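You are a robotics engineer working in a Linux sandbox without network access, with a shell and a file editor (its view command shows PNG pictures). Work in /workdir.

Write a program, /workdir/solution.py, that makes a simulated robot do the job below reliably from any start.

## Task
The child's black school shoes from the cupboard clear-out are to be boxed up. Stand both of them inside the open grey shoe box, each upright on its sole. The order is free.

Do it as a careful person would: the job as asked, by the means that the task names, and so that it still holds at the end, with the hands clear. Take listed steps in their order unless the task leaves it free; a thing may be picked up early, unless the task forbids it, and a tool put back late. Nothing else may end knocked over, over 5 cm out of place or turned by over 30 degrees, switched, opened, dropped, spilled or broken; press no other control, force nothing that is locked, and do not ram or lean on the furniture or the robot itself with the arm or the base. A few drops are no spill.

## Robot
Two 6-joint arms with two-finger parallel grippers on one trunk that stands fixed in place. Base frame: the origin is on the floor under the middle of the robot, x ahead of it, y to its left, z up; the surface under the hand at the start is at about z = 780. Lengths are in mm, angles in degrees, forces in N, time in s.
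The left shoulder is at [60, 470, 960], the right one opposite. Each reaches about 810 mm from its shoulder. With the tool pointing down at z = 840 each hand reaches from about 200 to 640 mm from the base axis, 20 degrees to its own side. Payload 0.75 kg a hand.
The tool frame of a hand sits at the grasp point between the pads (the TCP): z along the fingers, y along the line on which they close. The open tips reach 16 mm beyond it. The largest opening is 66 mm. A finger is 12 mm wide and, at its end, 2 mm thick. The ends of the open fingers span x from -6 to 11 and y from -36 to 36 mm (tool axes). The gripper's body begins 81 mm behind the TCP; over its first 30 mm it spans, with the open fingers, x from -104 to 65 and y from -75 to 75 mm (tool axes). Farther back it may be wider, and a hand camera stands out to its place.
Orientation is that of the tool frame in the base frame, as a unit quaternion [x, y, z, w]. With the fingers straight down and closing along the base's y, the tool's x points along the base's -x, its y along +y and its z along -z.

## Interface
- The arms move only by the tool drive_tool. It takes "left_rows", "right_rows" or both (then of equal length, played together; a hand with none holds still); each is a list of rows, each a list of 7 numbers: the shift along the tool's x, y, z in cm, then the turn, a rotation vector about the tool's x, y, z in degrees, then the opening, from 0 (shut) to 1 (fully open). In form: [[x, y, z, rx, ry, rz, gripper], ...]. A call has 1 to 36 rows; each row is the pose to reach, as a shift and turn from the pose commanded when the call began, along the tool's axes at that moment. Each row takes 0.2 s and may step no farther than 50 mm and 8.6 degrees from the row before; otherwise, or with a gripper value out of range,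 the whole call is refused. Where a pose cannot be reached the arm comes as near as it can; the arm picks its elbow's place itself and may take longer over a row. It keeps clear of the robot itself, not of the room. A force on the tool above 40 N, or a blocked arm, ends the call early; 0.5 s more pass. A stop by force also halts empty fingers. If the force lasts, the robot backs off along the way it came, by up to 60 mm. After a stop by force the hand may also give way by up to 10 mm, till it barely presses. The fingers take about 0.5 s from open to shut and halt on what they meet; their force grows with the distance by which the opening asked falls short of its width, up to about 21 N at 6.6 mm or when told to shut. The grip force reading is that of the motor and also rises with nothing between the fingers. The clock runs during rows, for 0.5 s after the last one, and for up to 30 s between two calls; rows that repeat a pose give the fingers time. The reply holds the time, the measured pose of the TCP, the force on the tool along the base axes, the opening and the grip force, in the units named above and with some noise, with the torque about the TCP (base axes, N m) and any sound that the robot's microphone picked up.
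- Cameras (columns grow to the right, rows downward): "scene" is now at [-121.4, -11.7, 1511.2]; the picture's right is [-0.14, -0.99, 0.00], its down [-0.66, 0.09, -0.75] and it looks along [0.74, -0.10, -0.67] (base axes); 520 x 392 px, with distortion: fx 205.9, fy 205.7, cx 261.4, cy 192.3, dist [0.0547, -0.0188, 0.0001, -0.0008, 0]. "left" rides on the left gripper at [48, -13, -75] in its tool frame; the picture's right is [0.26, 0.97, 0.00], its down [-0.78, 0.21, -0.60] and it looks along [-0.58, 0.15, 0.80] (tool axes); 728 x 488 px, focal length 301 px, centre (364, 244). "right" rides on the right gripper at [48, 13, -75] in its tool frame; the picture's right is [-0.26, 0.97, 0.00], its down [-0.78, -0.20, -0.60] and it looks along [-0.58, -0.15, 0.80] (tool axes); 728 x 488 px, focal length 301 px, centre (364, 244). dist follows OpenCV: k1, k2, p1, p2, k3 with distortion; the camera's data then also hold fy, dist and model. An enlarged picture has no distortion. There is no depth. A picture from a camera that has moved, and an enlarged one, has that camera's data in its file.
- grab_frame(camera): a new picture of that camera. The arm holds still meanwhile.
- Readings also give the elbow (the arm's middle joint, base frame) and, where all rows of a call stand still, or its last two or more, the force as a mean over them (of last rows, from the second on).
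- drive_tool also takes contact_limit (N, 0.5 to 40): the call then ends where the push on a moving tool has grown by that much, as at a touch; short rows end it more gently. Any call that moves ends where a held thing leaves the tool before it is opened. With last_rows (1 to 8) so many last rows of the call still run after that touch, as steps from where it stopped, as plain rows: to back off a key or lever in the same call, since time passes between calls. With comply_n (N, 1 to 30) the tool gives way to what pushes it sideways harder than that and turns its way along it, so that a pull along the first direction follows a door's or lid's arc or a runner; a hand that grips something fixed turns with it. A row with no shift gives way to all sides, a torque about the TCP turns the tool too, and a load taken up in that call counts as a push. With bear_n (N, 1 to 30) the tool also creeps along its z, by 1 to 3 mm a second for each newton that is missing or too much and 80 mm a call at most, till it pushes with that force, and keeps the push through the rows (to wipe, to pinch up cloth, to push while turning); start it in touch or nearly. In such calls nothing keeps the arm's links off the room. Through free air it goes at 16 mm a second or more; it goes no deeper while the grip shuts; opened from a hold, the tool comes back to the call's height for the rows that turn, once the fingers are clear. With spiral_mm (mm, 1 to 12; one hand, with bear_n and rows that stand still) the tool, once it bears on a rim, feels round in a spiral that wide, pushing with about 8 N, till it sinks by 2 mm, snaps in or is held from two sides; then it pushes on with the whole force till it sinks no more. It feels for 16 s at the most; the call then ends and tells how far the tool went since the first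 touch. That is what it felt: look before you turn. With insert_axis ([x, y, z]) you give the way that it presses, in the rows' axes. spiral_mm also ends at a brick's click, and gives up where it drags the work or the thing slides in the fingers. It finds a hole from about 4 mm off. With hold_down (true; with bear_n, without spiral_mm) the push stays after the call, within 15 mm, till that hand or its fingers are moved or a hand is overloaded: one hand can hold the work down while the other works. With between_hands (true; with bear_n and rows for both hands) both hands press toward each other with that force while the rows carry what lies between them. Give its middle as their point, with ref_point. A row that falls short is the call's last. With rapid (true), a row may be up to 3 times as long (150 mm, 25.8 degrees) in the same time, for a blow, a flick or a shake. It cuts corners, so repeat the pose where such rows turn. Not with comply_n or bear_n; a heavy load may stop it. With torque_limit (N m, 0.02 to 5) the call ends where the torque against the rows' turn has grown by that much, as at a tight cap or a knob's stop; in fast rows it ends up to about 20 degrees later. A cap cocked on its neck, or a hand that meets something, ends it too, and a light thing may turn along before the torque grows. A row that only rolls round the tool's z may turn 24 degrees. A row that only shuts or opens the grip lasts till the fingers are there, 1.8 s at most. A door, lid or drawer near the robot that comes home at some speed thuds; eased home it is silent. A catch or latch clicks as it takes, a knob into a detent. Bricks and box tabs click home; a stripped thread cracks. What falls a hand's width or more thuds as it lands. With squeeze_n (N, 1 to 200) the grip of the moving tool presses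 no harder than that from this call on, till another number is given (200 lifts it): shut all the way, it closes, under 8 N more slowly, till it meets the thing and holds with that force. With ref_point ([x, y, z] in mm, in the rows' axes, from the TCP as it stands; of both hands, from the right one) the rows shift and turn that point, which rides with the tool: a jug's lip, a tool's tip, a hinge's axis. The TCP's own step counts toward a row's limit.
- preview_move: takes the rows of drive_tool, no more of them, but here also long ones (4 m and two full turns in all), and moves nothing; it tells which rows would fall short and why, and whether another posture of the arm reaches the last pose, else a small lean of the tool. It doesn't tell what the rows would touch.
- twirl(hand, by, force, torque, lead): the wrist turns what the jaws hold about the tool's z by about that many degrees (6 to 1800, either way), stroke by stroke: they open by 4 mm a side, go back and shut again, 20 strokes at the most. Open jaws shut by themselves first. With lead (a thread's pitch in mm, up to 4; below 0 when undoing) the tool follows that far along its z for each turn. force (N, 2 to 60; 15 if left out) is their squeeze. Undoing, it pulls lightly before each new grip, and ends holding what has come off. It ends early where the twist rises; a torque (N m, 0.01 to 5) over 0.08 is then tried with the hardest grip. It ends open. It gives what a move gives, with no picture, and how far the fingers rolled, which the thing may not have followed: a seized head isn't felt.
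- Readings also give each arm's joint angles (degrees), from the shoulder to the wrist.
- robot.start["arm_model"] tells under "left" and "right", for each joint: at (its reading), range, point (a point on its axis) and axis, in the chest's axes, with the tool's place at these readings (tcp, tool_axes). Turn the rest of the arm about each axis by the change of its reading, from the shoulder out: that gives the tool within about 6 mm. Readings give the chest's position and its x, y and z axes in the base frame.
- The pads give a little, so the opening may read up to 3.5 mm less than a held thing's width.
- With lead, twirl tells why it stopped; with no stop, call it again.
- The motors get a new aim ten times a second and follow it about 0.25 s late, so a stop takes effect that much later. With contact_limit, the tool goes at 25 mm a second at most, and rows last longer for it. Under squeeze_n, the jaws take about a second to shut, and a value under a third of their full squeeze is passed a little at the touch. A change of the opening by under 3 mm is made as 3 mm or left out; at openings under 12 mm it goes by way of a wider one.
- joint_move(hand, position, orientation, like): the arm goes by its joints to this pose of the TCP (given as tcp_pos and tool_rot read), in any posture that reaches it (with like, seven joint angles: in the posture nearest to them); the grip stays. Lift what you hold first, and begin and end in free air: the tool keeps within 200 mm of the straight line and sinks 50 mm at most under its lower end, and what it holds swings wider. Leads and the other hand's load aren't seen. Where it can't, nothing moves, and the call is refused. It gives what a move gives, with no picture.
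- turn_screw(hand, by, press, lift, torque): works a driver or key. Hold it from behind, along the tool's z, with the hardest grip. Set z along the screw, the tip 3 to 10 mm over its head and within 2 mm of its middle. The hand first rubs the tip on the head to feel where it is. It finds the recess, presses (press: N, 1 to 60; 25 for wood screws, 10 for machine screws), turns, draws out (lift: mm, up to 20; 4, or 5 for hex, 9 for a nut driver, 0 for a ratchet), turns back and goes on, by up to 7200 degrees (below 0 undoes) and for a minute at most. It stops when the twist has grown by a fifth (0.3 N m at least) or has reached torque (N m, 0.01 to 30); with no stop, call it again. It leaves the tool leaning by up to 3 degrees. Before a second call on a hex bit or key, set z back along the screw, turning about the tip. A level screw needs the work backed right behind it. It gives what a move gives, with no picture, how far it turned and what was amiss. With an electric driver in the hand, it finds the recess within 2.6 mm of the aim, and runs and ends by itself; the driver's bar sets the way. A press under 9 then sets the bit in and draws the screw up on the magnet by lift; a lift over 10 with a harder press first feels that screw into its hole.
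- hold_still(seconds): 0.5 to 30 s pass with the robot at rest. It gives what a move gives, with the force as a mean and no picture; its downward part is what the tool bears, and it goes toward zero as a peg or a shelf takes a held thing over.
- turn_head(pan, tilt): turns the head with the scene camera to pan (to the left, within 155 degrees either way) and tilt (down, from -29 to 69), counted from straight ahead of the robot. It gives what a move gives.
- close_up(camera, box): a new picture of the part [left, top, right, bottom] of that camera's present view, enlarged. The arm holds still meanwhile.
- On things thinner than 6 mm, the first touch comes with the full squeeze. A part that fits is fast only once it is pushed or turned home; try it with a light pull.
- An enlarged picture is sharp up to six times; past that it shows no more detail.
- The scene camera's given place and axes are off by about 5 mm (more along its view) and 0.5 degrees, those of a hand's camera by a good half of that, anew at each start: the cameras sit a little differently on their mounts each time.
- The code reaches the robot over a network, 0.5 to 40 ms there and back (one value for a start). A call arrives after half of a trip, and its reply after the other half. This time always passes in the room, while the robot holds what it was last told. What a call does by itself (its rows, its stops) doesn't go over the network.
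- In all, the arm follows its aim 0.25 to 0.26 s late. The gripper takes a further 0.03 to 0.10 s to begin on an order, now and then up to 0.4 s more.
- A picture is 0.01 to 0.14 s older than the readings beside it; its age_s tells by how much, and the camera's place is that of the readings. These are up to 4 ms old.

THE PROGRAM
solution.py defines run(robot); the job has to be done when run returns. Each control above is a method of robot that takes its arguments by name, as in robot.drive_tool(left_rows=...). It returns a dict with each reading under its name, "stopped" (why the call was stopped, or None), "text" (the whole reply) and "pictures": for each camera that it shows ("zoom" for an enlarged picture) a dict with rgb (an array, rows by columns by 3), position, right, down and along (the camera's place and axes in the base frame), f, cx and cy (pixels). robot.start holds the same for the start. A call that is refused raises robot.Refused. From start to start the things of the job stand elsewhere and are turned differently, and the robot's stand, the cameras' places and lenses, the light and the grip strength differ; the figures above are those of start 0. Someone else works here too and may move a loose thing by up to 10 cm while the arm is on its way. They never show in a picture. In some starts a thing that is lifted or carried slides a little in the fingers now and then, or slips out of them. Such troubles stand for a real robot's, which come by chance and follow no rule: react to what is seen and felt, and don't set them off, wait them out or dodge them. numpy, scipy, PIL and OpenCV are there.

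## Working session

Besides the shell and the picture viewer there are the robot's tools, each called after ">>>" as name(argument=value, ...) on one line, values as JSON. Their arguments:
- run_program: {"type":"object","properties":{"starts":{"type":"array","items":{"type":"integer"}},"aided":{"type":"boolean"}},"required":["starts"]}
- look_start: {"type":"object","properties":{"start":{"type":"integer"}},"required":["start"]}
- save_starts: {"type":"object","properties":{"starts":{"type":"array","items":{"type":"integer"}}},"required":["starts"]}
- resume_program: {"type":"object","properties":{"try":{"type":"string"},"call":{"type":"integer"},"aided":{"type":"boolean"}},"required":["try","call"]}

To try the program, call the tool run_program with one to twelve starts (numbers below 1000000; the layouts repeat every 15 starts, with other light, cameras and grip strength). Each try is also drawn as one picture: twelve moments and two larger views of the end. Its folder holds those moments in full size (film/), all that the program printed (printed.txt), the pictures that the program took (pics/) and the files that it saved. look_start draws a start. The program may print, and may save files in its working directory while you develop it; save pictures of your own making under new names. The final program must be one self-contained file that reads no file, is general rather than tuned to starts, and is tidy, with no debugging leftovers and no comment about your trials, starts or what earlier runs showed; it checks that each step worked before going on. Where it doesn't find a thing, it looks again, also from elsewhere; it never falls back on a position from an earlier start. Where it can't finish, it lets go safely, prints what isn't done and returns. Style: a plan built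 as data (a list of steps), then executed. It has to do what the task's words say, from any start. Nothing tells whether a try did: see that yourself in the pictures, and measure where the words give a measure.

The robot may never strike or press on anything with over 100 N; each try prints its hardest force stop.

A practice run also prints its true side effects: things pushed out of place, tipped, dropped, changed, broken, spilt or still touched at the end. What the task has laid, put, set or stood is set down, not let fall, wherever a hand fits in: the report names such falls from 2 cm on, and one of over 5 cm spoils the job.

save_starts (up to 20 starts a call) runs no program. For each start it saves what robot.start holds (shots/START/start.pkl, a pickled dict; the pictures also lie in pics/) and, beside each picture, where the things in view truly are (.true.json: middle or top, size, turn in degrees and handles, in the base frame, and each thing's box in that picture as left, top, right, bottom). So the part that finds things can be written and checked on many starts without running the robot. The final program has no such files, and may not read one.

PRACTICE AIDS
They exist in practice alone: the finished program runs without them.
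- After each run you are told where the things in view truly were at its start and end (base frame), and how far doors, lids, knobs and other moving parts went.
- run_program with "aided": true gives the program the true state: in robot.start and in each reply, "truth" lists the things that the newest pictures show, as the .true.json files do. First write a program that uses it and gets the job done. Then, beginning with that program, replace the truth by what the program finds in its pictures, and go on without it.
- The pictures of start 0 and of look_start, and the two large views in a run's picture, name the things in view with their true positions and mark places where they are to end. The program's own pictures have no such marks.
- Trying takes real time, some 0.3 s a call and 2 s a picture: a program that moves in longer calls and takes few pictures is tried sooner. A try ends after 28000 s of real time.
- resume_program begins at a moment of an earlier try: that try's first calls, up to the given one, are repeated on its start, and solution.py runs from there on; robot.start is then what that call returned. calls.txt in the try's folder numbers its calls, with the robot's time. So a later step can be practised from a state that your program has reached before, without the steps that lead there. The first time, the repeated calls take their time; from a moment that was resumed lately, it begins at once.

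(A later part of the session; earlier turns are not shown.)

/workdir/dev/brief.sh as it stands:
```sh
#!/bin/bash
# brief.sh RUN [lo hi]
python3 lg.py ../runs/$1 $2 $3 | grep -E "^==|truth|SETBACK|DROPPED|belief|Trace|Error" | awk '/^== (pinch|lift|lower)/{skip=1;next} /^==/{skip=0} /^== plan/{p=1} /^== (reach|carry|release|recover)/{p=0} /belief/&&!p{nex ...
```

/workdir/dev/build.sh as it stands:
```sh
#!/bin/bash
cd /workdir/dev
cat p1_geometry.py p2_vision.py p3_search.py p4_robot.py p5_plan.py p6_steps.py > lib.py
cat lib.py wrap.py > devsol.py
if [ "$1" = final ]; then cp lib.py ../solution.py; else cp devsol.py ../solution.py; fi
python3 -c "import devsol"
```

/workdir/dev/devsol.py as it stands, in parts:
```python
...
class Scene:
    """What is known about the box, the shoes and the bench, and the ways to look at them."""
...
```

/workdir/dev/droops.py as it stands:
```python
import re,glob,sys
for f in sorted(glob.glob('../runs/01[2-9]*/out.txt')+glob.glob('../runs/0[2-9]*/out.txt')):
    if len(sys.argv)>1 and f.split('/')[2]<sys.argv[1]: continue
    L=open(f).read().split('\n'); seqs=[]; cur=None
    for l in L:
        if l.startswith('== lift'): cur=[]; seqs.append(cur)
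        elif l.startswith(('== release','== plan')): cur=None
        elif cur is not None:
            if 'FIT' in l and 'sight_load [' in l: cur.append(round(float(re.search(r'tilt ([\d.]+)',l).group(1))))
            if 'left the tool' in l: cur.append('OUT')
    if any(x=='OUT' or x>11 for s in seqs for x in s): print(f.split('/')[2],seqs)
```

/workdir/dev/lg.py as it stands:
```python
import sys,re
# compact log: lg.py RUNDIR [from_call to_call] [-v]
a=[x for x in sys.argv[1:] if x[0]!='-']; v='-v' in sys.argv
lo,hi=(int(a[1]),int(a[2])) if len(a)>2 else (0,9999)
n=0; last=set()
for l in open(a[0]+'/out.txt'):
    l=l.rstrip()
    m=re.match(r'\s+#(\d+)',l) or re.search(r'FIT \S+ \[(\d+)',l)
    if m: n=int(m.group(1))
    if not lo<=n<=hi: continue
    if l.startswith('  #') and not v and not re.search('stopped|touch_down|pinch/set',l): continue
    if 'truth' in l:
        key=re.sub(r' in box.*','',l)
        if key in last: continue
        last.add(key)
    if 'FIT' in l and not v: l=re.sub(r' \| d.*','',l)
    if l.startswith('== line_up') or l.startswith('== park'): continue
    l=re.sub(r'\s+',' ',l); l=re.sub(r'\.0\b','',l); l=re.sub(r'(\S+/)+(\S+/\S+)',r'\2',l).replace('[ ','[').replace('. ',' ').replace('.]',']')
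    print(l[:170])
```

>>> run_program(starts=[27,9,14,3,34,38], aided=true)

```text
start 27: the program ran to its end; ended at 112 s after 110 calls; force stops 0; side effects: none; picture: runs/024_start27/film.png
truly, at the start (base frame, mm): school shoe middle [336.0, 286.0, 815.0], turned -15.0 degrees; shoe box top [396.0, -86.0, 784.0], turned 93.0 degrees; school shoe middle [280.0, -410.0, 815.0], turned -84.0 degrees; shoe box middle [396.0, -86.0, 838.0], turned 93.0 degrees; trainer middle [645.0, -396.0, 836.0], turned 179.0 degrees; trainer middle [645.0, -509.0, 836.0], turned -178.0 degrees; smooth leather loafer middle [650.0, -641.0, 823.0], turned 179.0 degrees; keep box middle [790.0, -165.0, 865.0], turned -90.0 degrees
truly, at the end (base frame, mm): school shoe middle [365.0, -52.0, 819.0], turned -104.0 degrees; school shoe middle [438.0, -127.0, 819.0], turned -94.0 degrees
Both shoes stand in the box.

start 9: the program ran to its end; ended at 121 s after 129 calls; force stops 0; side effects: none; picture: runs/024_start9/film.png
truly, at the start (base frame, mm): school shoe middle [345.0, 307.0, 815.0], turned -21.0 degrees; shoe box top [407.0, 14.0, 784.0], turned -105.0 degrees; school shoe middle [360.0, -391.0, 815.0], turned 151.0 degrees; shoe box middle [407.0, 14.0, 838.0], turned -105.0 degrees; trainer middle [645.0, -296.0, 836.0], turned 179.0 degrees
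truly, at the end (base frame, mm): school shoe middle [357.0, -10.0, 819.0], turned -99.0 degrees; shoe box top [407.0, 10.0, 784.0], turned -105.0 degrees; school shoe middle [452.0, 32.0, 819.0], turned 80.0 degrees
Setback: the shoe slipped out of the fingers
Both shoes stand in the box.

start 14: the program ran to its end; ended at 119 s after 113 calls; force stops 0; side effects: none; picture: runs/024_start14/film.png
truly, at the start (base frame, mm): school shoe middle [386.0, 205.0, 815.0], turned -124.0 degrees; shoe box top [374.0, -62.0, 784.0], turned -16.0 degrees; school shoe middle [355.0, -424.0, 815.0], turned 64.0 degrees; shoe box middle [374.0, -62.0, 838.0], turned -16.0 degrees; trainer middle [645.0, -396.0, 836.0], turned 179.0 degrees; trainer middle [645.0, -509.0, 836.0], turned -178.0 degrees; keep box middle [790.0, -165.0, 865.0], turned -90.0 degrees
truly, at the end (base frame, mm): school shoe middle [334.0, -84.0, 819.0], turned -33.0 degrees; school shoe middle [423.0, -30.0, 819.0], turned -19.0 degrees
Both shoes stand in the box.

start 3: the program ran to its end; ended at 164 s after 159 calls; force stops 0; side effects: none; picture: runs/024_start3/film.png
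truly, at the start (base frame, mm): school shoe middle [534.0, 212.0, 815.0], turned 95.0 degrees; shoe box top [420.0, -52.0, 784.0], turned -7.0 degrees; school shoe middle [383.0, -509.0, 815.0], turned -75.0 degrees; shoe box middle [420.0, -52.0, 838.0], turned -7.0 degrees; trainer middle [695.0, -396.0, 836.0], turned 179.0 degrees; trainer middle [695.0, -509.0, 836.0], turned -178.0 degrees; keep box middle [840.0, -165.0, 865.0], turned -90.0 degrees; smooth leather loafer middle [700.0, -641.0, 823.0], turned 179.0 degrees
truly, at the end (base frame, mm): school shoe middle [371.0, -79.0, 819.0], turned -26.0 degrees; shoe box top [420.0, -53.0, 784.0], turned -7.0 degrees; school shoe middle [460.0, -23.0, 819.0], turned -11.0 degrees
Setback: the shoe has slid too far in the fingers
Both shoes stand in the box.

start 34: the program ran to its end; ended at 109 s after 109 calls; force stops 0; side effects: none; picture: runs/024_start34/film.png
truly, at the start (base frame, mm): school shoe middle [360.0, 220.0, 815.0], turned -98.0 degrees; shoe box top [335.0, -68.0, 784.0], turned 89.0 degrees; school shoe middle [314.0, -428.0, 815.0], turned -137.0 degrees; shoe box middle [335.0, -68.0, 838.0], turned 89.0 degrees; trainer middle [595.0, -346.0, 836.0], turned 179.0 degrees; trainer middle [595.0, -459.0, 836.0], turned -178.0 degrees; keep box middle [740.0, -115.0, 865.0], turned -90.0 degrees; smooth leather loafer middle [600.0, -591.0, 823.0], turned 179.0 degrees
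truly, at the end (base frame, mm): school shoe middle [306.0, -28.0, 819.0], turned -108.0 degrees; school shoe middle [382.0, -103.0, 819.0], turned -93.0 degrees
Both shoes stand in the box.

start 38: the program ran to its end; ended at 119 s after 112 calls; force stops 0; side effects: none; picture: runs/024_start38/film.png
truly, at the start (base frame, mm): school shoe middle [488.0, 313.0, 815.0], turned -81.0 degrees; shoe box top [436.0, 52.0, 784.0], turned -172.0 degrees; school shoe middle [464.0, -417.0, 815.0], turned -111.0 degrees; shoe box middle [436.0, 52.0, 838.0], turned -172.0 degrees; trainer middle [695.0, -296.0, 836.0], turned 179.0 degrees; trainer middle [695.0, -409.0, 836.0], turned -178.0 degrees
truly, at the end (base frame, mm): school shoe middle [470.0, 96.0, 819.0], turned 1.0 degrees; shoe box top [437.0, 53.0, 784.0], turned -172.0 degrees; school shoe middle [402.0, 5.0, 819.0], turned 10.0 degrees
Both shoes stand in the box.
```

```bash
cd /workdir/dev && python3 droops.py 024; ./brief.sh 024_start3; grep -A22 "slid too far" ../runs/024_start3/out.txt | cut -c1-200
```

```text
024_start3 [[33, 42], [1, 12, 7, 6, 4], [6, 10, 7, 6, 26]]
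024_start9 [['OUT'], [2, 10, 10, 8, 5], [4, 6, 7, 9, 9]]
== plan
 belief -1 [378.2 -507.8 780 ] yaw -75.3 tilt 0 in box [22.5 -456.2 -0 ] yaw -67.8 tilt 0
 belief 1 [532.8 210.1 780 ] yaw 95 tilt 0 in box [82.1 275.8 0 ] yaw 102.5 tilt 0
 truth [534, 212, 815] 95 0 [780, 850]
 truth [383, -509, 815] -75 0 [780, 850]
== reach left 1 [-45 23.5 43 ] yaw 178 tilt 0
!!!! SETBACK the shoe has slid too far in the fingers
== recover
 truth [530, 209, 815] 94 0 [780, 850]
== plan
 belief -1 [378.2 -508.1 780 ] yaw -75.4 tilt 0 in box [22.3 -456.4 -0 ] yaw -67.9 tilt 0
 belief 1 [528.6 207.7 780 ] yaw 94.1 tilt 0 in box [78.1 272.8 0 ] yaw 101.6 tilt 0
== reach left 1 [-45 23.5 43 ] yaw -2 tilt 0
== carry left 1 [-41.2 -27.2 4 ] yaw -16.3 tilt 0
 truth [353, -48, 1053] -22 11 [997, 1109] in box [-67 -4.2] -15 box [420, -52], -7)
== release left 1 [-41.2 -27.2 4 ] yaw -16.3 tilt 0
 truth [373, -71, 819] -24 0 [784, 854] in box [-44.3 -24.6] -17 box [420, -52], -7)
== reach right -1 [-45 -23.5 43 ] yaw 2 tilt 0
== carry right -1 [39.5 40.8 4 ] yaw -7.7 tilt 0
 truth [445, -43, 1025] -14 9 [976, 1074] in box [23.7 12 ] -7 box [420, -52], -7)
== release right -1 [39.5 41.8 4 ] yaw -7.7 tilt 0
 truth [371, -79, 819] -26 0 [784, 854] in box [-45.5 -31.8] -19 box [420, -53], -7)
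 truth [460, -23, 819] -11 0 [784, 854] in box [36 34.7] -4 box [420, -53], -7)
== plan
 belief -1 [457.9 -23.6 784 ] yaw -11.3 tilt 0 in box [37.4 35.3 4 ] yaw -4.3 tilt 0
 belief 1 [368.4 -79.8 784 ] yaw -25.5 tilt 0 in box [-44.6 -31.3 4 ] yaw -18.5 tilt 0
!!!! SETBACK the shoe has slid too far in the fingers
      belief 1 [463.3 178.9 939. ] yaw 93.4 tilt 33.0 in box [ 17.2 235.7 159. ] yaw 100.9 tilt 33.0
      truth [460.0, 198.0, 972.0] 93.0 33 [885.0, 1058.0] in box [  9.2 253. ] 100 ([420.0, -52.0], -7.0)
      truth [383.0, -509.0, 815.0] -75.0 0 [780.0, 850.0] in box [  19.  -458.1] -68 ([420.0, -52.0], -7.0)
== recover
  #29 t=30.1 carry_over/rise/move/drive left 2 [ 434.5  165.  1058.1] F [1.0, -1.7, -9.6] w 3.9 32.1  
  #30 t=31.5 carry_over/insist/move/drive left 4 [ 485.   172.9 1069.7] F [-0.4, -0.4, -6.2] w 3.9 32.8  
   FIT recover/put_back/sight_load/sight_box [32] Box  0.76 [0.76] [415.5 -52.3 780. ] yaw -7.5 tilt 0.0 | d [ 0.1  0.1 -0.   0.   0.   0. ] 0.1s
   FIT recover/put_back/sight_load [31, 32] Shoe 1 0.86 [0.88, 0.85] [524.8 183.3 992.3] yaw 92.9 tilt 41.6 | d [ 3.   0.3 -1.4 -0.6 -0.1 -0.6] [ 3.   0.5 -0.8 -0.5  0.  -0.6] 0.1s
  #33 t=33.5 set_down/descend/move/drive left 6 [ 496.1  208.  1067.2] F [-21.4, 13.6, -13.8] w 3.9 33.2  
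  #34 t=34.7 set_down/descend/move/drive left 3 [ 498.8  206.6 1049. ] F [-17.6, 10.3, -8.9] w 3.9 33.2  
  #35 t=35.8 set_down/descend/move/drive left 3 [ 501.9  205.4 1032.6] F [-14.0, 8.5, -7.4] w 3.9 33.1  
  #36 t=36.9 set_down/descend/move/drive left 3 [ 504.   203.  1017.5] F [-0.2, -1.1, 2.7] w 3.9 32.9  
  #37 t=38.1 set_down/descend/move/drive left 3 [503.3 203.2 993. ] F [9.4, -5.1, 4.4] w 3.9 33.2  
  #38 t=39.4 set_down/descend/move/drive left 3 [504.4 203.6 970.8] F [11.4, -7.0, 3.3] w 3.9 32.7  
  #39 t=40.5 set_down/descend/move/drive left 3 [502.4 202.9 949.3] F [15.5, -9.8, 1.4] w 3.9 33.0  
  #40 t=41.7 set_down/descend/move/drive left 3 [502.6 203.4 932.5] F [13.6, -8.1, 2.3] w 3.9 33.2  
  #41 t=42.8 set_down/descend/move/drive left 3 [502.1 203.2 919.8] F [10.5, -6.6, 1.1] w 3.9 32.9  
  #42 t=43.9 set_down/descend/move/drive left 3 [502.5 195.1 909.3] F [-17.1, 12.5, -3.5] w 3.9 33.0  
  #43 t=44.7 set_down/descend/move/drive left 1 [504.9 191.3 905.3] F [-17.6, 12.7, -2.1] w 4.0 32.7  
  #44 t=45.8 set_down/descend/move/drive left 3 [504.1 177.7 892. ] F [-16.8, 10.8, -0.1] w 4.0 32.8  
  #45 t=46.5 set_down/descend/move/drive left 1 [504.2 177.5 891.7] F [-3.8, 0.2, 3.9] w 3.9 33.2  
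  #46 t=47.7 set_down/descend/move/drive left 3 [505.1 174.8 872.4] F [-18.0, 11.7, -0.1] w 4.0 32.5  
```

>>> run_program(starts=[39,40,41,42,43,44,47,52,53,56,57,58], aided=true)

```text
start 39: the program ran to its end; ended at 125 s after 132 calls; force stops 0; side effects: none; picture: runs/025_start39/film.png
truly, at the start (base frame, mm): school shoe middle [345.0, 307.0, 815.0], turned -21.0 degrees; shoe box top [407.0, 14.0, 784.0], turned -105.0 degrees; school shoe middle [360.0, -391.0, 815.0], turned 151.0 degrees; shoe box middle [407.0, 14.0, 838.0], turned -105.0 degrees; trainer middle [645.0, -296.0, 836.0], turned 179.0 degrees
truly, at the end (base frame, mm): school shoe middle [364.0, -14.0, 819.0], turned -99.0 degrees; shoe box top [409.0, 10.0, 784.0], turned -105.0 degrees; school shoe middle [454.0, 28.0, 819.0], turned 80.0 degrees
Setback: the shoe slipped out of the fingers
Both shoes stand in the box.

start 40: the program ran to its end; ended at 116 s after 110 calls; force stops 0; side effects: none; picture: runs/025_start40/film.png
truly, at the start (base frame, mm): school shoe middle [438.0, 248.0, 815.0], turned 34.0 degrees; shoe box top [371.0, -117.0, 784.0], turned -89.0 degrees; school shoe middle [401.0, -415.0, 815.0], turned 122.0 degrees; shoe box middle [371.0, -117.0, 838.0], turned -89.0 degrees; trainer middle [645.0, -396.0, 836.0], turned 179.0 degrees; trainer middle [645.0, -509.0, 836.0], turned -178.0 degrees
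truly, at the end (base frame, mm): school shoe middle [343.0, -79.0, 819.0], turned -106.0 degrees; school shoe middle [411.0, -155.0, 819.0], turned -96.0 degrees
Both shoes stand in the box.

start 41: the program ran to its end; ended at 104 s after 106 calls; force stops 0; side effects: none; picture: runs/025_start41/film.png
truly, at the start (base frame, mm): school shoe middle [422.0, 331.0, 815.0], turned -44.0 degrees; shoe box top [371.0, -4.0, 784.0], turned -77.0 degrees; school shoe middle [333.0, -381.0, 815.0], turned 51.0 degrees; shoe box middle [371.0, -4.0, 838.0], turned -77.0 degrees; trainer middle [645.0, -296.0, 836.0], turned 179.0 degrees; trainer middle [645.0, -409.0, 836.0], turned -178.0 degrees; keep box middle [790.0, -65.0, 865.0], turned -90.0 degrees
truly, at the end (base frame, mm): school shoe middle [416.0, -29.0, 819.0], turned -84.0 degrees; shoe box top [371.0, -4.0, 784.0], turned -77.0 degrees; school shoe middle [326.0, 23.0, 819.0], turned 94.0 degrees
Both shoes stand in the box.

start 42: the program ran to its end; ended at 130 s after 126 calls; force stops 0; side effects: none; picture: runs/025_start42/film.png
truly, at the start (base frame, mm): school shoe middle [336.0, 286.0, 815.0], turned -15.0 degrees; shoe box top [396.0, -86.0, 784.0], turned 93.0 degrees; school shoe middle [280.0, -410.0, 815.0], turned -84.0 degrees; shoe box middle [396.0, -86.0, 838.0], turned 93.0 degrees; trainer middle [645.0, -396.0, 836.0], turned 179.0 degrees; trainer middle [645.0, -509.0, 836.0], turned -178.0 degrees; keep box middle [790.0, -165.0, 865.0], turned -90.0 degrees
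truly, at the end (base frame, mm): school shoe middle [366.0, -48.0, 819.0], turned -105.0 degrees; school shoe middle [433.0, -129.0, 819.0], turned -94.0 degrees
Setback: the shoe is not where it should be
Both shoes stand in the box.

start 43: the program ran to its end; ended at 131 s after 127 calls; force stops 0; side effects: none; picture: runs/025_start43/film.png
truly, at the start (base frame, mm): school shoe middle [438.0, 297.0, 815.0], turned -10.0 degrees; shoe box top [401.0, -41.0, 784.0], turned 84.0 degrees; school shoe middle [314.0, -415.0, 815.0], turned 100.0 degrees; shoe box middle [401.0, -41.0, 838.0], turned 84.0 degrees; trainer middle [645.0, -346.0, 836.0], turned 179.0 degrees; trainer middle [645.0, -459.0, 836.0], turned -178.0 degrees
truly, at the end (base frame, mm): school shoe middle [376.0, 6.0, 819.0], turned -115.0 degrees; school shoe middle [437.0, -85.0, 819.0], turned -103.0 degrees
Setback: the shoe is not where it should be
Both shoes stand in the box.

start 44: the program ran to its end; ended at 128 s after 127 calls; force stops 0; side effects: none; picture: runs/025_start44/film.png
truly, at the start (base frame, mm): school shoe middle [386.0, 205.0, 815.0], turned -124.0 degrees; shoe box top [374.0, -62.0, 784.0], turned -16.0 degrees; school shoe middle [355.0, -424.0, 815.0], turned 64.0 degrees; shoe box middle [374.0, -62.0, 838.0], turned -16.0 degrees; trainer middle [645.0, -396.0, 836.0], turned 179.0 degrees; trainer middle [645.0, -509.0, 836.0], turned -178.0 degrees; keep box middle [790.0, -165.0, 865.0], turned -90.0 degrees
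truly, at the end (base frame, mm): school shoe middle [340.0, -16.0, 819.0], turned -16.0 degrees; shoe box top [377.0, -67.0, 784.0], turned -16.0 degrees; school shoe middle [399.0, -115.0, 819.0], turned -11.0 degrees
Setback: the shoe is not where it should be
Both shoes stand in the box.

start 47: the program ran to its end; ended at 237 s after 227 calls; force stops 0; side effects: none; picture: runs/025_start47/film.png
truly, at the start (base frame, mm): school shoe middle [396.0, 269.0, 815.0], turned -115.0 degrees; shoe box top [388.0, -149.0, 784.0], turned -173.0 degrees; school shoe middle [341.0, -446.0, 815.0], turned -160.0 degrees; shoe box middle [388.0, -149.0, 838.0], turned -173.0 degrees; trainer middle [645.0, -396.0, 836.0], turned 179.0 degrees; trainer middle [645.0, -509.0, 836.0], turned -178.0 degrees
truly, at the end (base frame, mm): school shoe middle [427.0, -179.0, 819.0], turned 14.0 degrees; school shoe middle [347.0, -114.0, 819.0], turned -168.0 degrees
Setback: the shoe slipped out of the fingers
Setback: the shoe slipped out of the fingers
Setback: the shoe slipped out of the fingers
Both shoes stand in the box.

start 52: the program ran to its end; ended at 230 s after 209 calls; force stops 0; side effects: none; picture: runs/025_start52/film.png
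truly, at the start (base frame, mm): school shoe middle [431.0, 262.0, 815.0], turned 76.0 degrees; shoe box top [426.0, -139.0, 784.0], turned -172.0 degrees; school shoe middle [353.0, -431.0, 815.0], turned 97.0 degrees; shoe box middle [426.0, -139.0, 838.0], turned -172.0 degrees; trainer middle [695.0, -396.0, 836.0], turned 179.0 degrees; trainer middle [695.0, -509.0, 836.0], turned -178.0 degrees
truly, at the end (base frame, mm): school shoe middle [454.0, -90.0, 819.0], turned 0.0 degrees; shoe box top [426.0, -138.0, 784.0], turned -172.0 degrees; school shoe middle [383.0, -171.0, 819.0], turned 179.0 degrees
Setback: the shoe is not where it should be
Both shoes stand in the box.

start 53: the program ran to its end; ended at 117 s after 109 calls; force stops 0; side effects: none; picture: runs/025_start53/film.png
truly, at the start (base frame, mm): school shoe middle [488.0, 313.0, 815.0], turned -81.0 degrees; shoe box top [436.0, 52.0, 784.0], turned -172.0 degrees; school shoe middle [464.0, -417.0, 815.0], turned -111.0 degrees; shoe box middle [436.0, 52.0, 838.0], turned -172.0 degrees
truly, at the end (base frame, mm): school shoe middle [469.0, 95.0, 819.0], turned -3.0 degrees; shoe box top [436.0, 52.0, 784.0], turned -172.0 degrees; school shoe middle [401.0, 7.0, 819.0], turned 10.0 degrees
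Both shoes stand in the box.

start 56: the program ran to its end; ended at 168 s after 160 calls; force stops 0; side effects: none; picture: runs/025_start56/film.png
truly, at the start (base frame, mm): school shoe middle [422.0, 330.0, 815.0], turned -44.0 degrees; shoe box top [371.0, -4.0, 784.0], turned -77.0 degrees; school shoe middle [333.0, -382.0, 815.0], turned 51.0 degrees; shoe box middle [371.0, -4.0, 838.0], turned -77.0 degrees; trainer middle [645.0, -296.0, 836.0], turned 179.0 degrees; trainer middle [645.0, -409.0, 836.0], turned -178.0 degrees; keep box middle [790.0, -65.0, 865.0], turned -90.0 degrees
truly, at the end (base frame, mm): school shoe middle [419.0, -27.0, 819.0], turned -86.0 degrees; shoe box top [372.0, -2.0, 784.0], turned -78.0 degrees; school shoe middle [331.0, 22.0, 819.0], turned 93.0 degrees
Setback: the shoe has slid too far in the fingers
Both shoes stand in the box.

start 57: the program ran to its end; ended at 162 s after 153 calls; force stops 0; side effects: none; picture: runs/025_start57/film.png
truly, at the start (base frame, mm): school shoe middle [336.0, 286.0, 815.0], turned -15.0 degrees; shoe box top [396.0, -86.0, 784.0], turned 93.0 degrees; school shoe middle [280.0, -410.0, 815.0], turned -84.0 degrees; shoe box middle [396.0, -86.0, 838.0], turned 93.0 degrees; trainer middle [645.0, -396.0, 836.0], turned 179.0 degrees
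truly, at the end (base frame, mm): school shoe middle [366.0, -45.0, 819.0], turned -104.0 degrees; school shoe middle [433.0, -123.0, 819.0], turned -94.0 degrees
Setback: the shoe is not where it should be
Setback: the shoe slipped out of the fingers
Both shoes stand in the box.

start 58: the program ran to its end; ended at 112 s after 108 calls; force stops 0; side effects: none; picture: runs/025_start58/film.png
truly, at the start (base frame, mm): school shoe middle [438.0, 297.0, 815.0], turned -10.0 degrees; shoe box top [401.0, -41.0, 784.0], turned 84.0 degrees; school shoe middle [314.0, -415.0, 815.0], turned 100.0 degrees; shoe box middle [401.0, -41.0, 838.0], turned 84.0 degrees
truly, at the end (base frame, mm): school shoe middle [366.0, -72.0, 819.0], turned -85.0 degrees; shoe box top [401.0, -48.0, 784.0], turned 84.0 degrees; school shoe middle [447.0, -15.0, 819.0], turned 93.0 degrees
Both shoes stand in the box.
```

```bash
cd /workdir/dev && cat > exp_blind.py <<'E'

_fb, _fs = Scene.find_box, Scene.find_shoes
_N = {'n': 0}
_survey = Scene.survey
def _sv(s):
    _N['n'] += 1
    return _survey(s)
Scene.survey = _sv
def _find_box(s, overview, look, viewer):
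    if s.camera.frame in viewer and _N['n'] == 1: return False
    return _fb(s, overview, look, viewer)
def _find_shoes(s, overviews, look, remembered):
    if len(overviews) == 3: return
    return _fs(s, overviews, look, remembered)
Scene.find_box, Scene.find_shoes = _find_box, _find_shoes
E
cat devsol.py exp_blind.py > ../solution.py
```

```text
(no output)
```

>>> run_program(starts=[0,3,4,8], aided=true)

```text
start 0: the program ran to its end; ended at 139 s after 118 calls; force stops 0; side effects: none; picture: runs/026_start0/film.png
truly, at the start (base frame, mm): school shoe middle [385.0, 275.0, 815.0], turned 169.0 degrees; shoe box top [410.0, -41.0, 784.0], turned -99.0 degrees; school shoe middle [350.0, -331.0, 815.0], turned 150.0 degrees; shoe box middle [410.0, -41.0, 838.0], turned -99.0 degrees; trainer middle [645.0, -346.0, 836.0], turned 179.0 degrees; trainer middle [645.0, -459.0, 836.0], turned -178.0 degrees
truly, at the end (base frame, mm): school shoe middle [386.0, 7.0, 819.0], turned -118.0 degrees; school shoe middle [439.0, -86.0, 819.0], turned -107.0 degrees
Setback: the box was not found
Both shoes stand in the box.

start 3: the program ran to its end; ended at 254 s after 137 calls; force stops 0; side effects: none; picture: runs/026_start3/film.png
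truly, at the start (base frame, mm): school shoe middle [534.0, 212.0, 815.0], turned 95.0 degrees; shoe box top [420.0, -52.0, 784.0], turned -7.0 degrees; school shoe middle [383.0, -509.0, 815.0], turned -75.0 degrees; shoe box middle [420.0, -52.0, 838.0], turned -7.0 degrees; trainer middle [695.0, -396.0, 836.0], turned 179.0 degrees; trainer middle [695.0, -509.0, 836.0], turned -178.0 degrees; keep box middle [840.0, -165.0, 865.0], turned -90.0 degrees; smooth leather loafer middle [700.0, -641.0, 823.0], turned 179.0 degrees
truly, at the end (base frame, mm): school shoe middle [375.0, -76.0, 819.0], turned -24.0 degrees; shoe box top [424.0, -55.0, 784.0], turned -7.0 degrees; school shoe middle [383.0, -509.0, 815.0], turned -75.0 degrees
Setback: the box was not found
Setback: the shoe is not where it should be
Setback: the shoe is not where it should be
Setback: the shoe is not where it should be
Setback: the shoe is not where it should be
Setback: the shoe is not where it should be
Setback: the shoe is not where it should be
Not done: 1 of the two shoes not seen standing in the box.

start 4: the program ran to its end; ended at 150 s after 121 calls; force stops 0; side effects: none; picture: runs/026_start4/film.png
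truly, at the start (base frame, mm): school shoe middle [360.0, 220.0, 815.0], turned -98.0 degrees; shoe box top [335.0, -68.0, 784.0], turned 89.0 degrees; school shoe middle [314.0, -428.0, 815.0], turned -137.0 degrees; trainer middle [595.0, -346.0, 836.0], turned 179.0 degrees; shoe box middle [335.0, -68.0, 838.0], turned 89.0 degrees; trainer middle [595.0, -459.0, 836.0], turned -178.0 degrees; keep box middle [740.0, -115.0, 865.0], turned -90.0 degrees; smooth leather loafer middle [600.0, -591.0, 823.0], turned 179.0 degrees
truly, at the end (base frame, mm): school shoe middle [308.0, -28.0, 819.0], turned -107.0 degrees; school shoe middle [377.0, -108.0, 819.0], turned -98.0 degrees
Setback: the box was not found
Both shoes stand in the box.

start 8: the program ran to its end; ended at 119 s after 77 calls; force stops 0; side effects: none; picture: runs/026_start8/film.png
truly, at the start (base frame, mm): school shoe middle [488.0, 313.0, 815.0], turned -81.0 degrees; shoe box top [436.0, 52.0, 784.0], turned -172.0 degrees; school shoe middle [464.0, -417.0, 815.0], turned -111.0 degrees; shoe box middle [436.0, 52.0, 838.0], turned -172.0 degrees; trainer middle [695.0, -296.0, 836.0], turned 179.0 degrees; trainer middle [695.0, -409.0, 836.0], turned -178.0 degrees
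truly, at the end (base frame, mm): school shoe middle [488.0, 313.0, 815.0], turned -81.0 degrees; shoe box top [438.0, 53.0, 784.0], turned -173.0 degrees; school shoe middle [396.0, 13.0, 819.0], turned 8.0 degrees
Setback: the box was not found
Not done: 1 of the two shoes not seen standing in the box.
```

```bash
cd /workdir/dev && ./build.sh; for s in 0 3 4 8; do echo "--- $s"; python3 lg.py ../runs/026_start$s 0 24 | cut -c1-150 | head -24; done
```

```text
--- 0
== plan
 FIT survey/find_box [9] Box 0.16 [0] [0 0 0] yaw 0 tilt 0
 FIT survey/find_box [9] Box 0.31 [0] [0 0 0] yaw 0 tilt 0
 FIT survey/find_box [9] Box 0.19 [0] [0 0 0] yaw 0 tilt 0
 FIT survey/find_box [9] Box 0.19 [0] [0 0 0] yaw 0 tilt 0
 FIT survey/find_box [9] Box 0.21 [0] [0 0 0] yaw 0 tilt 0
 FIT survey/find_box [9] Box 0.25 [0] [0 0 0] yaw 0 tilt 0
 FIT survey/find_box [9] Box 0.13 [0] [0 0 0] yaw 0 tilt 0
 FIT survey/find_box [9] Box 0.13 [0] [0 0 0] yaw 0 tilt 0
 FIT survey/find_box [9] Box 0.08 [0] [0 0 0] yaw 0 tilt 0
 FIT survey/find_box [9] Box 0.2 [0] [0 0 0] yaw 0 tilt 0
 FIT find_another_shoe/identify_shoe [9] Shoe 1 0.85 [0.85] [377.7 257.6 780 ] yaw 169.3 tilt 0
 FIT find_another_shoe/identify_shoe [9] Shoe -1 0.5 [0.5] [378.5 261.6 780 ] yaw 167 tilt 0
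 FIT find_another_shoe/add [9] Shoe 1 0.85 [0.85] [377.7 257.6 780 ] yaw 169.4 tilt 0
 FIT find_another_shoe/identify_shoe [9] Shoe -1 0.64 [0.64] [139.9 500.3 878.6] yaw 102.1 tilt 149.7
 FIT find_another_shoe/identify_shoe [9] Shoe -1 0.54 [0.54] [145.4 523 791.1] yaw -91.5 tilt 50.2
 FIT find_another_shoe/identify_shoe [9] Shoe -1 0.71 [0.71] [141.9 437.5 932.7] yaw -125.8 tilt 161.1
 FIT find_another_shoe/add [9] Shoe -1 0.71 [0.71] [141.9 437.1 932.7] yaw -125.8 tilt 161.1
 FIT survey/find_box [12] Box 0.22 [0] [0 0 0] yaw 0 tilt 0
 FIT survey/find_box [12] Box 0.2 [0] [0 0 0] yaw 0 tilt 0
 FIT survey/find_box [12] Box 0.18 [0] [0 0 0] yaw 0 tilt 0
 FIT survey/find_box [12] Box 0.22 [0] [0 0 0] yaw 0 tilt 0
 FIT survey/find_box [12] Box 0.22 [0] [0 0 0] yaw 0 tilt 0
 FIT survey/find_box [12] Box 0.23 [0] [0 0 0] yaw 0 tilt 0
--- 3
== plan
 FIT survey/find_box [11] Box 0.35 [0] [0 0 0] yaw 0 tilt 0
 FIT survey/find_box [11] Box 0.24 [0] [0 0 0] yaw 0 tilt 0
 FIT survey/find_box [11] Box 0.22 [0] [0 0 0] yaw 0 tilt 0
 FIT survey/find_box [11] Box 0.25 [0] [0 0 0] yaw 0 tilt 0
 FIT survey/find_box [11] Box 0.24 [0] [0 0 0] yaw 0 tilt 0
 FIT survey/find_box [11] Box 0.35 [0] [0 0 0] yaw 0 tilt 0
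 FIT survey/find_box [11] Box 0.22 [0] [0 0 0] yaw 0 tilt 0
 FIT survey/find_box [11] Box 0.2 [0] [0 0 0] yaw 0 tilt 0
 FIT survey/find_box [11] Box 0.24 [0] [0 0 0] yaw 0 tilt 0
 FIT survey/find_box [11] Box 0.23 [0] [0 0 0] yaw 0 tilt 0
 FIT find_another_shoe/identify_shoe [11] Shoe 1 0.69 [0.69] [553.5 201.8 780 ] yaw 89.4 tilt 0
 FIT find_another_shoe/identify_shoe [11] Shoe -1 0.51 [0.51] [556.6 201.2 780 ] yaw 95.2 tilt 0
 FIT find_another_shoe/identify_shoe [11] Shoe 1 0.8 [0.8] [548.6 203.7 786.4] yaw 90.8 tilt 2.1
 FIT find_another_shoe/identify_shoe [11] Shoe -1 0.79 [0.79] [532 203.5 804.2] yaw 93.3 tilt 100
 FIT find_another_shoe/add [11] Shoe 1 0.69 [0.69] [553.5 201.8 780 ] yaw 89.3 tilt 0
 FIT find_another_shoe/identify_shoe [11] Shoe -1 0.5 [0.5] [150.3 585 825 ] yaw -118.2 tilt 93.9
 FIT find_another_shoe/identify_shoe [11] Shoe -1 0.5 [0.5] [167.4 435.7 909.2] yaw -88.9 tilt 152.4
 FIT find_another_shoe/identify_shoe [11] Shoe -1 0.58 [0.58] [165.4 400.9 942.6] yaw -98.4 tilt 150.2
 FIT find_another_shoe/identify_shoe [11] Shoe -1 0.56 [0.56] [199.5 367.9 851.8] yaw 131.4 tilt 88.4
 FIT survey/find_box [14] Box 0.23 [0] [0 0 0] yaw 0 tilt 0
 FIT survey/find_box [14] Box 0.21 [0] [0 0 0] yaw 0 tilt 0
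 FIT survey/find_box [14] Box 0.2 [0] [0 0 0] yaw 0 tilt 0
 FIT survey/find_box [14] Box 0.2 [0] [0 0 0] yaw 0 tilt 0
--- 4
== plan
 FIT survey/find_box [10] Box 0.19 [0] [0 0 0] yaw 0 tilt 0
 FIT survey/find_box [10] Box 0.16 [0] [0 0 0] yaw 0 tilt 0
 FIT survey/find_box [10] Box 0.19 [0] [0 0 0] yaw 0 tilt 0
 FIT survey/find_box [10] Box 0.18 [0] [0 0 0] yaw 0 tilt 0
 FIT survey/find_box [10] Box 0.2 [0] [0 0 0] yaw 0 tilt 0
 FIT survey/find_box [10] Box 0.16 [0] [0 0 0] yaw 0 tilt 0
 FIT survey/find_box [10] Box 0.31 [0] [0 0 0] yaw 0 tilt 0
 FIT survey/find_box [10] Box 0.09 [0] [0 0 0] yaw 0 tilt 0
 FIT survey/find_box [10] Box 0.15 [0] [0 0 0] yaw 0 tilt 0
 FIT survey/find_box [10] Box 0.12 [0] [0 0 0] yaw 0 tilt 0
 FIT find_another_shoe/identify_shoe [10] Shoe 1 0.86 [0.86] [364.4 218.3 780 ] yaw -96.4 tilt 0
 FIT find_another_shoe/identify_shoe [10] Shoe -1 0.67 [0.67] [356.1 220 780 ] yaw -102.4 tilt 0
 FIT find_another_shoe/add [10] Shoe 1 0.86 [0.86] [364.4 218.3 780 ] yaw -96.4 tilt 0
 FIT find_another_shoe/identify_shoe [10] Shoe -1 0.66 [0.66] [132.3 467.5 837.5] yaw -96.6 tilt 28.1
 FIT find_another_shoe/identify_shoe [10] Shoe -1 0.71 [0.71] [176.6 422.9 882.9] yaw -73.9 tilt 86.7
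 FIT find_another_shoe/add [10] Shoe -1 0.7 [0.7] [176.6 422.9 882.9] yaw -73.8 tilt 86.7
 FIT survey/find_box [13] Box 0.18 [0] [0 0 0] yaw 0 tilt 0
 FIT survey/find_box [13] Box 0.17 [0] [0 0 0] yaw 0 tilt 0
 FIT survey/find_box [13] Box 0.13 [0] [0 0 0] yaw 0 tilt 0
 FIT survey/find_box [13] Box 0.13 [0] [0 0 0] yaw 0 tilt 0
 FIT survey/find_box [13] Box 0.19 [0] [0 0 0] yaw 0 tilt 0
 FIT survey/find_box [13] Box 0.17 [0] [0 0 0] yaw 0 tilt 0
 FIT survey/find_box [13] Box 0.11 [0] [0 0 0] yaw 0 tilt 0
--- 8
== plan
 FIT survey/find_box [10] Box 0.18 [0] [0 0 0] yaw 0 tilt 0
 FIT survey/find_box [10] Box 0.14 [0] [0 0 0] yaw 0 tilt 0
 FIT survey/find_box [10] Box 0.11 [0] [0 0 0] yaw 0 tilt 0
 FIT survey/find_box [10] Box 0.31 [0] [0 0 0] yaw 0 tilt 0
 FIT survey/find_box [10] Box 0.13 [0] [0 0 0] yaw 0 tilt 0
 FIT survey/find_box [10] Box 0.21 [0] [0 0 0] yaw 0 tilt 0
 FIT survey/find_box [10] Box 0.19 [0] [0 0 0] yaw 0 tilt 0
 FIT survey/find_box [10] Box 0.26 [0] [0 0 0] yaw 0 tilt 0
 FIT survey/find_box [10] Box 0.18 [0] [0 0 0] yaw 0 tilt 0
 FIT survey/find_box [10] Box 0.15 [0] [0 0 0] yaw 0 tilt 0
 FIT find_another_shoe/identify_shoe [10] Shoe 1 0.8 [0.8] [493.1 301.6 780 ] yaw -83 tilt 0
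 FIT find_another_shoe/identify_shoe [10] Shoe -1 0.61 [0.61] [485.7 299.8 780 ] yaw -87.6 tilt 0
 FIT find_another_shoe/identify_shoe [10] Shoe 1 0.9 [0.9] [496.8 301.8 775 ] yaw -84.1 tilt 1.2
 FIT find_another_shoe/identify_shoe [10] Shoe -1 0.78 [0.78] [476.5 290.7 803.9] yaw -49.7 tilt 107.2
 FIT find_another_shoe/add [10] Shoe 1 0.8 [0.8] [493.1 301.6 780 ] yaw -83 tilt 0
 FIT find_another_shoe/identify_shoe [10] Shoe -1 0.59 [0.59] [172 482.7 880.1] yaw 30.5 tilt 120.4
 FIT find_another_shoe/identify_shoe [10] Shoe -1 0.65 [0.65] [137 394.2 884.3] yaw 18.7 tilt 114.6
 FIT find_another_shoe/identify_shoe [10] Shoe -1 0.49 [0.12] [100 596 780] yaw 0 tilt 0
 FIT find_another_shoe/identify_shoe [10] Shoe -1 0.7 [0.7] [185.4 376.2 810.8] yaw 139.2 tilt 87.1
 FIT find_another_shoe/add [10] Shoe -1 0.53 [0.53] [189.3 376.2 864.2] yaw 137.6 tilt 87.1
 FIT survey/find_box [13] Box 0.25 [0] [0 0 0] yaw 0 tilt 0
 FIT survey/find_box [13] Box 0.26 [0] [0 0 0] yaw 0 tilt 0
 FIT survey/find_box [13] Box 0.25 [0] [0 0 0] yaw 0 tilt 0
```

```bash
cd /workdir/dev && ls ../runs/026_start0/pics | head -30; python3 - <<'E'
import cv2,glob,numpy as np
ims=[]
for s in (0,3):
    fs=[f for f in sorted(glob.glob(f'../runs/026_start{s}/pics/*.png')) if 'left' in f or 'right' in f]
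    print(fs[:8])
    ims.append(np.hstack([cv2.resize(cv2.imread(f),(546,366)) for f in fs[:3]]))
cv2.imwrite('a.png',np.vstack(ims))
E
```

```text
000_left.json
000_left.png
000_right.json
000_right.png
000_scene.json
000_scene.png
005_scene.json
005_scene.png
006_zoom.json
006_zoom.png
007_zoom.json
007_zoom.png
008_zoom.json
008_zoom.png
010_left.json
010_left.png
014_right.json
014_right.png
017_zoom.json
017_zoom.png
018_zoom.json
018_zoom.png
019_zoom.json
019_zoom.png
020_zoom.json
020_zoom.png
022_right.json
022_right.png
026_right.json
026_right.png
['../runs/026_start0/pics/000_left.png', '../runs/026_start0/pics/000_right.png', '../runs/026_start0/pics/010_left.png', '../runs/026_start0/pics/014_right.png', '../runs/026_start0/pics/022_right.png', '../runs/026_start0/pics/026_right.png', '../runs/026_start0/pics/033_right.png', '../runs/026_start0/pics/039_right.png']
['../runs/026_start3/pics/000_left.png', '../runs/026_start3/pics/000_right.png', '../runs/026_start3/pics/012_left.png', '../runs/026_start3/pics/016_right.png', '../runs/026_start3/pics/024_right.png', '../runs/026_start3/pics/029_left.png', '../runs/026_start3/pics/036_left.png', '../runs/026_start3/pics/041_left.png']
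```

View /workdir/dev/a.png

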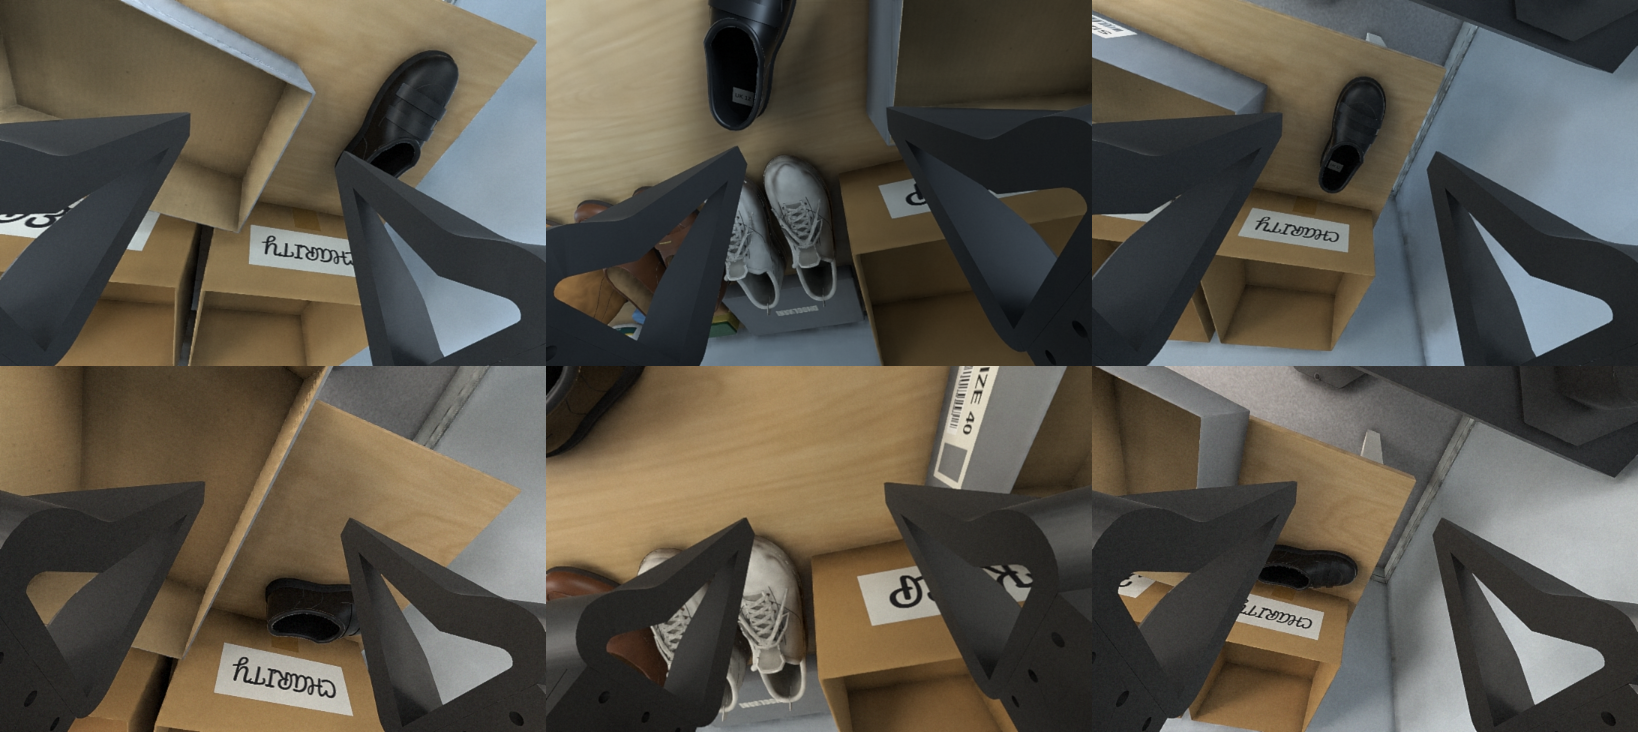

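```bash
cd /workdir/dev && for s in 3 8; do echo "--- $s"; grep -E "^== plan|identify_shoe|/add|FIT.*survey \[|FIT.*find_shoes|SETBACK" ../runs/026_start$s/out.txt | sed -E 's/\| d.*//; s/FIT [a-z_\/]*\///' | cut -c1-120 | awk '/^== plan/{n++} n>=2&&n<=3' | head -40; done; python3 - <<'E'
import cv2,glob,numpy as np,pickle
ims=[]
for s,idx in ((3,None),(8,None)):
    L=pickle.load(open(f'../runs/026_start{s}/log.pkl','rb'))
    ks=[i for i,(n,t,kw,r) in enumerate(L) if n=='grab_frame' and 'survey' in t]
    print(ks)
    fs=[glob.glob(f'../runs/026_start{s}/pics/{k+1:03d}_*.png')[0] for k in ks[1:5]]
    ims.append(np.hstack([cv2.resize(cv2.imread(f),(455,305)) for f in fs]))
cv2.imwrite('a.png',np.vstack(ims))
E
```

```text
--- 3
== plan
   survey [21] Box  0.78 [0.78] [415.5 -52.6 780. ] yaw -7.5 tilt 0.0 
   find_shoes [21] Shoe 1 0.8 [0.8] [533.5 214.8 775.4] yaw 94.3 tilt 1.4 
   add [21] Shoe 1 0.67 [0.67] [532.2 211.4 780. ] yaw 94.4 tilt 0.0 
   find_shoes [21] Shoe -1 0.0 [0.0] [ 374.5 -555.4  787.7] yaw -81.5 tilt 4.3 
   identify_shoe [21] Shoe -1 0.68 [0.68] [224.9 -41.1 802.5] yaw 75.2 tilt 47.0 
   identify_shoe [21] Shoe -1 0.84 [0.84] [243.9 -14.5 828. ] yaw -123.3 tilt 82.4 
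   add [21] Shoe -1 0.86 [0.86] [243.8 -14.7 827.6] yaw -123.5 tilt 82.4 
== plan
   survey [76] Box  0.77 [0.77] [420.6 -55.7 780. ] yaw -7.5 tilt 0.0 
   find_shoes [76] Shoe 1 0.8 [0.8] [371.3 -77.  784.9] yaw -24.3 tilt 0.7 
   add [76] Shoe 1 0.79 [0.79] [371.4 -76.5 784. ] yaw -24.6 tilt 0.0 
   find_shoes [76] Shoe -1 0.62 [0.62] [245.7 -12.9 827.4] yaw -123.8 tilt 82.4 
   add [76] Shoe -1 0.7 [0.7] [245.9 -12.1 827.8] yaw -123.8 tilt 82.4 
!!!! SETBACK the shoe is not where it should be
--- 8
== plan
   survey [20] Box  0.79 [0.79] [440.2  55.8 780. ] yaw 7.6 tilt 0.0 
   find_shoes [20] Shoe 1 0.0 [0.0] [493.1 301.6 780. ] yaw -83.0 tilt 0.0 
   find_shoes [20] Shoe -1 0.0 [0.0] [189.3 376.2 864.2] yaw 137.6 tilt 87.1 
   identify_shoe [20] Shoe 1 0.5 [0.07] [ 468. -368.  780.] yaw 70.0 tilt 0.0 
   identify_shoe [20] Shoe -1 0.61 [0.61] [ 467.7 -412.8  780. ] yaw -110.5 tilt 0.0 
   identify_shoe [20] Shoe 1 0.64 [0.64] [ 457.5 -406.9  826.7] yaw 6.0 tilt 158.3 
   identify_shoe [20] Shoe -1 0.75 [0.75] [ 468.6 -419.2  774. ] yaw -110.9 tilt 1.3 
   add [20] Shoe -1 0.61 [0.61] [ 467.7 -413.2  780. ] yaw -110.5 tilt 0.0 
   identify_shoe [20] Shoe 1 0.84 [0.84] [203.1 -26.2 882. ] yaw 175.0 tilt 136.4 
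   add [20] Shoe 1 0.84 [0.84] [203.  -25.9 882. ] yaw 174.9 tilt 136.4 
== plan
   survey [76] Box  0.79 [0.79] [443.5  57.7 780. ] yaw 7.4 tilt 0.0 
   find_shoes [76] Shoe -1 0.79 [0.79] [401.5  16.4 783.6] yaw 7.7 tilt 0.9 
   add [76] Shoe -1 0.76 [0.76] [401.9  16.2 784. ] yaw 8.1 tilt 0.0 
   find_shoes [76] Shoe 1 0.77 [0.77] [206.  -25.9 881.1] yaw 177.3 tilt 135.9 
   add [76] Shoe 1 0.77 [0.77] [206.  -26.1 881.1] yaw 177.3 tilt 135.9 
[11, 14, 21, 76, 86, 96, 106, 116, 126, 136]Traceback (most recent call last):
  File "<stdin>", line 7, in <module>
IndexError: list index out of range
```

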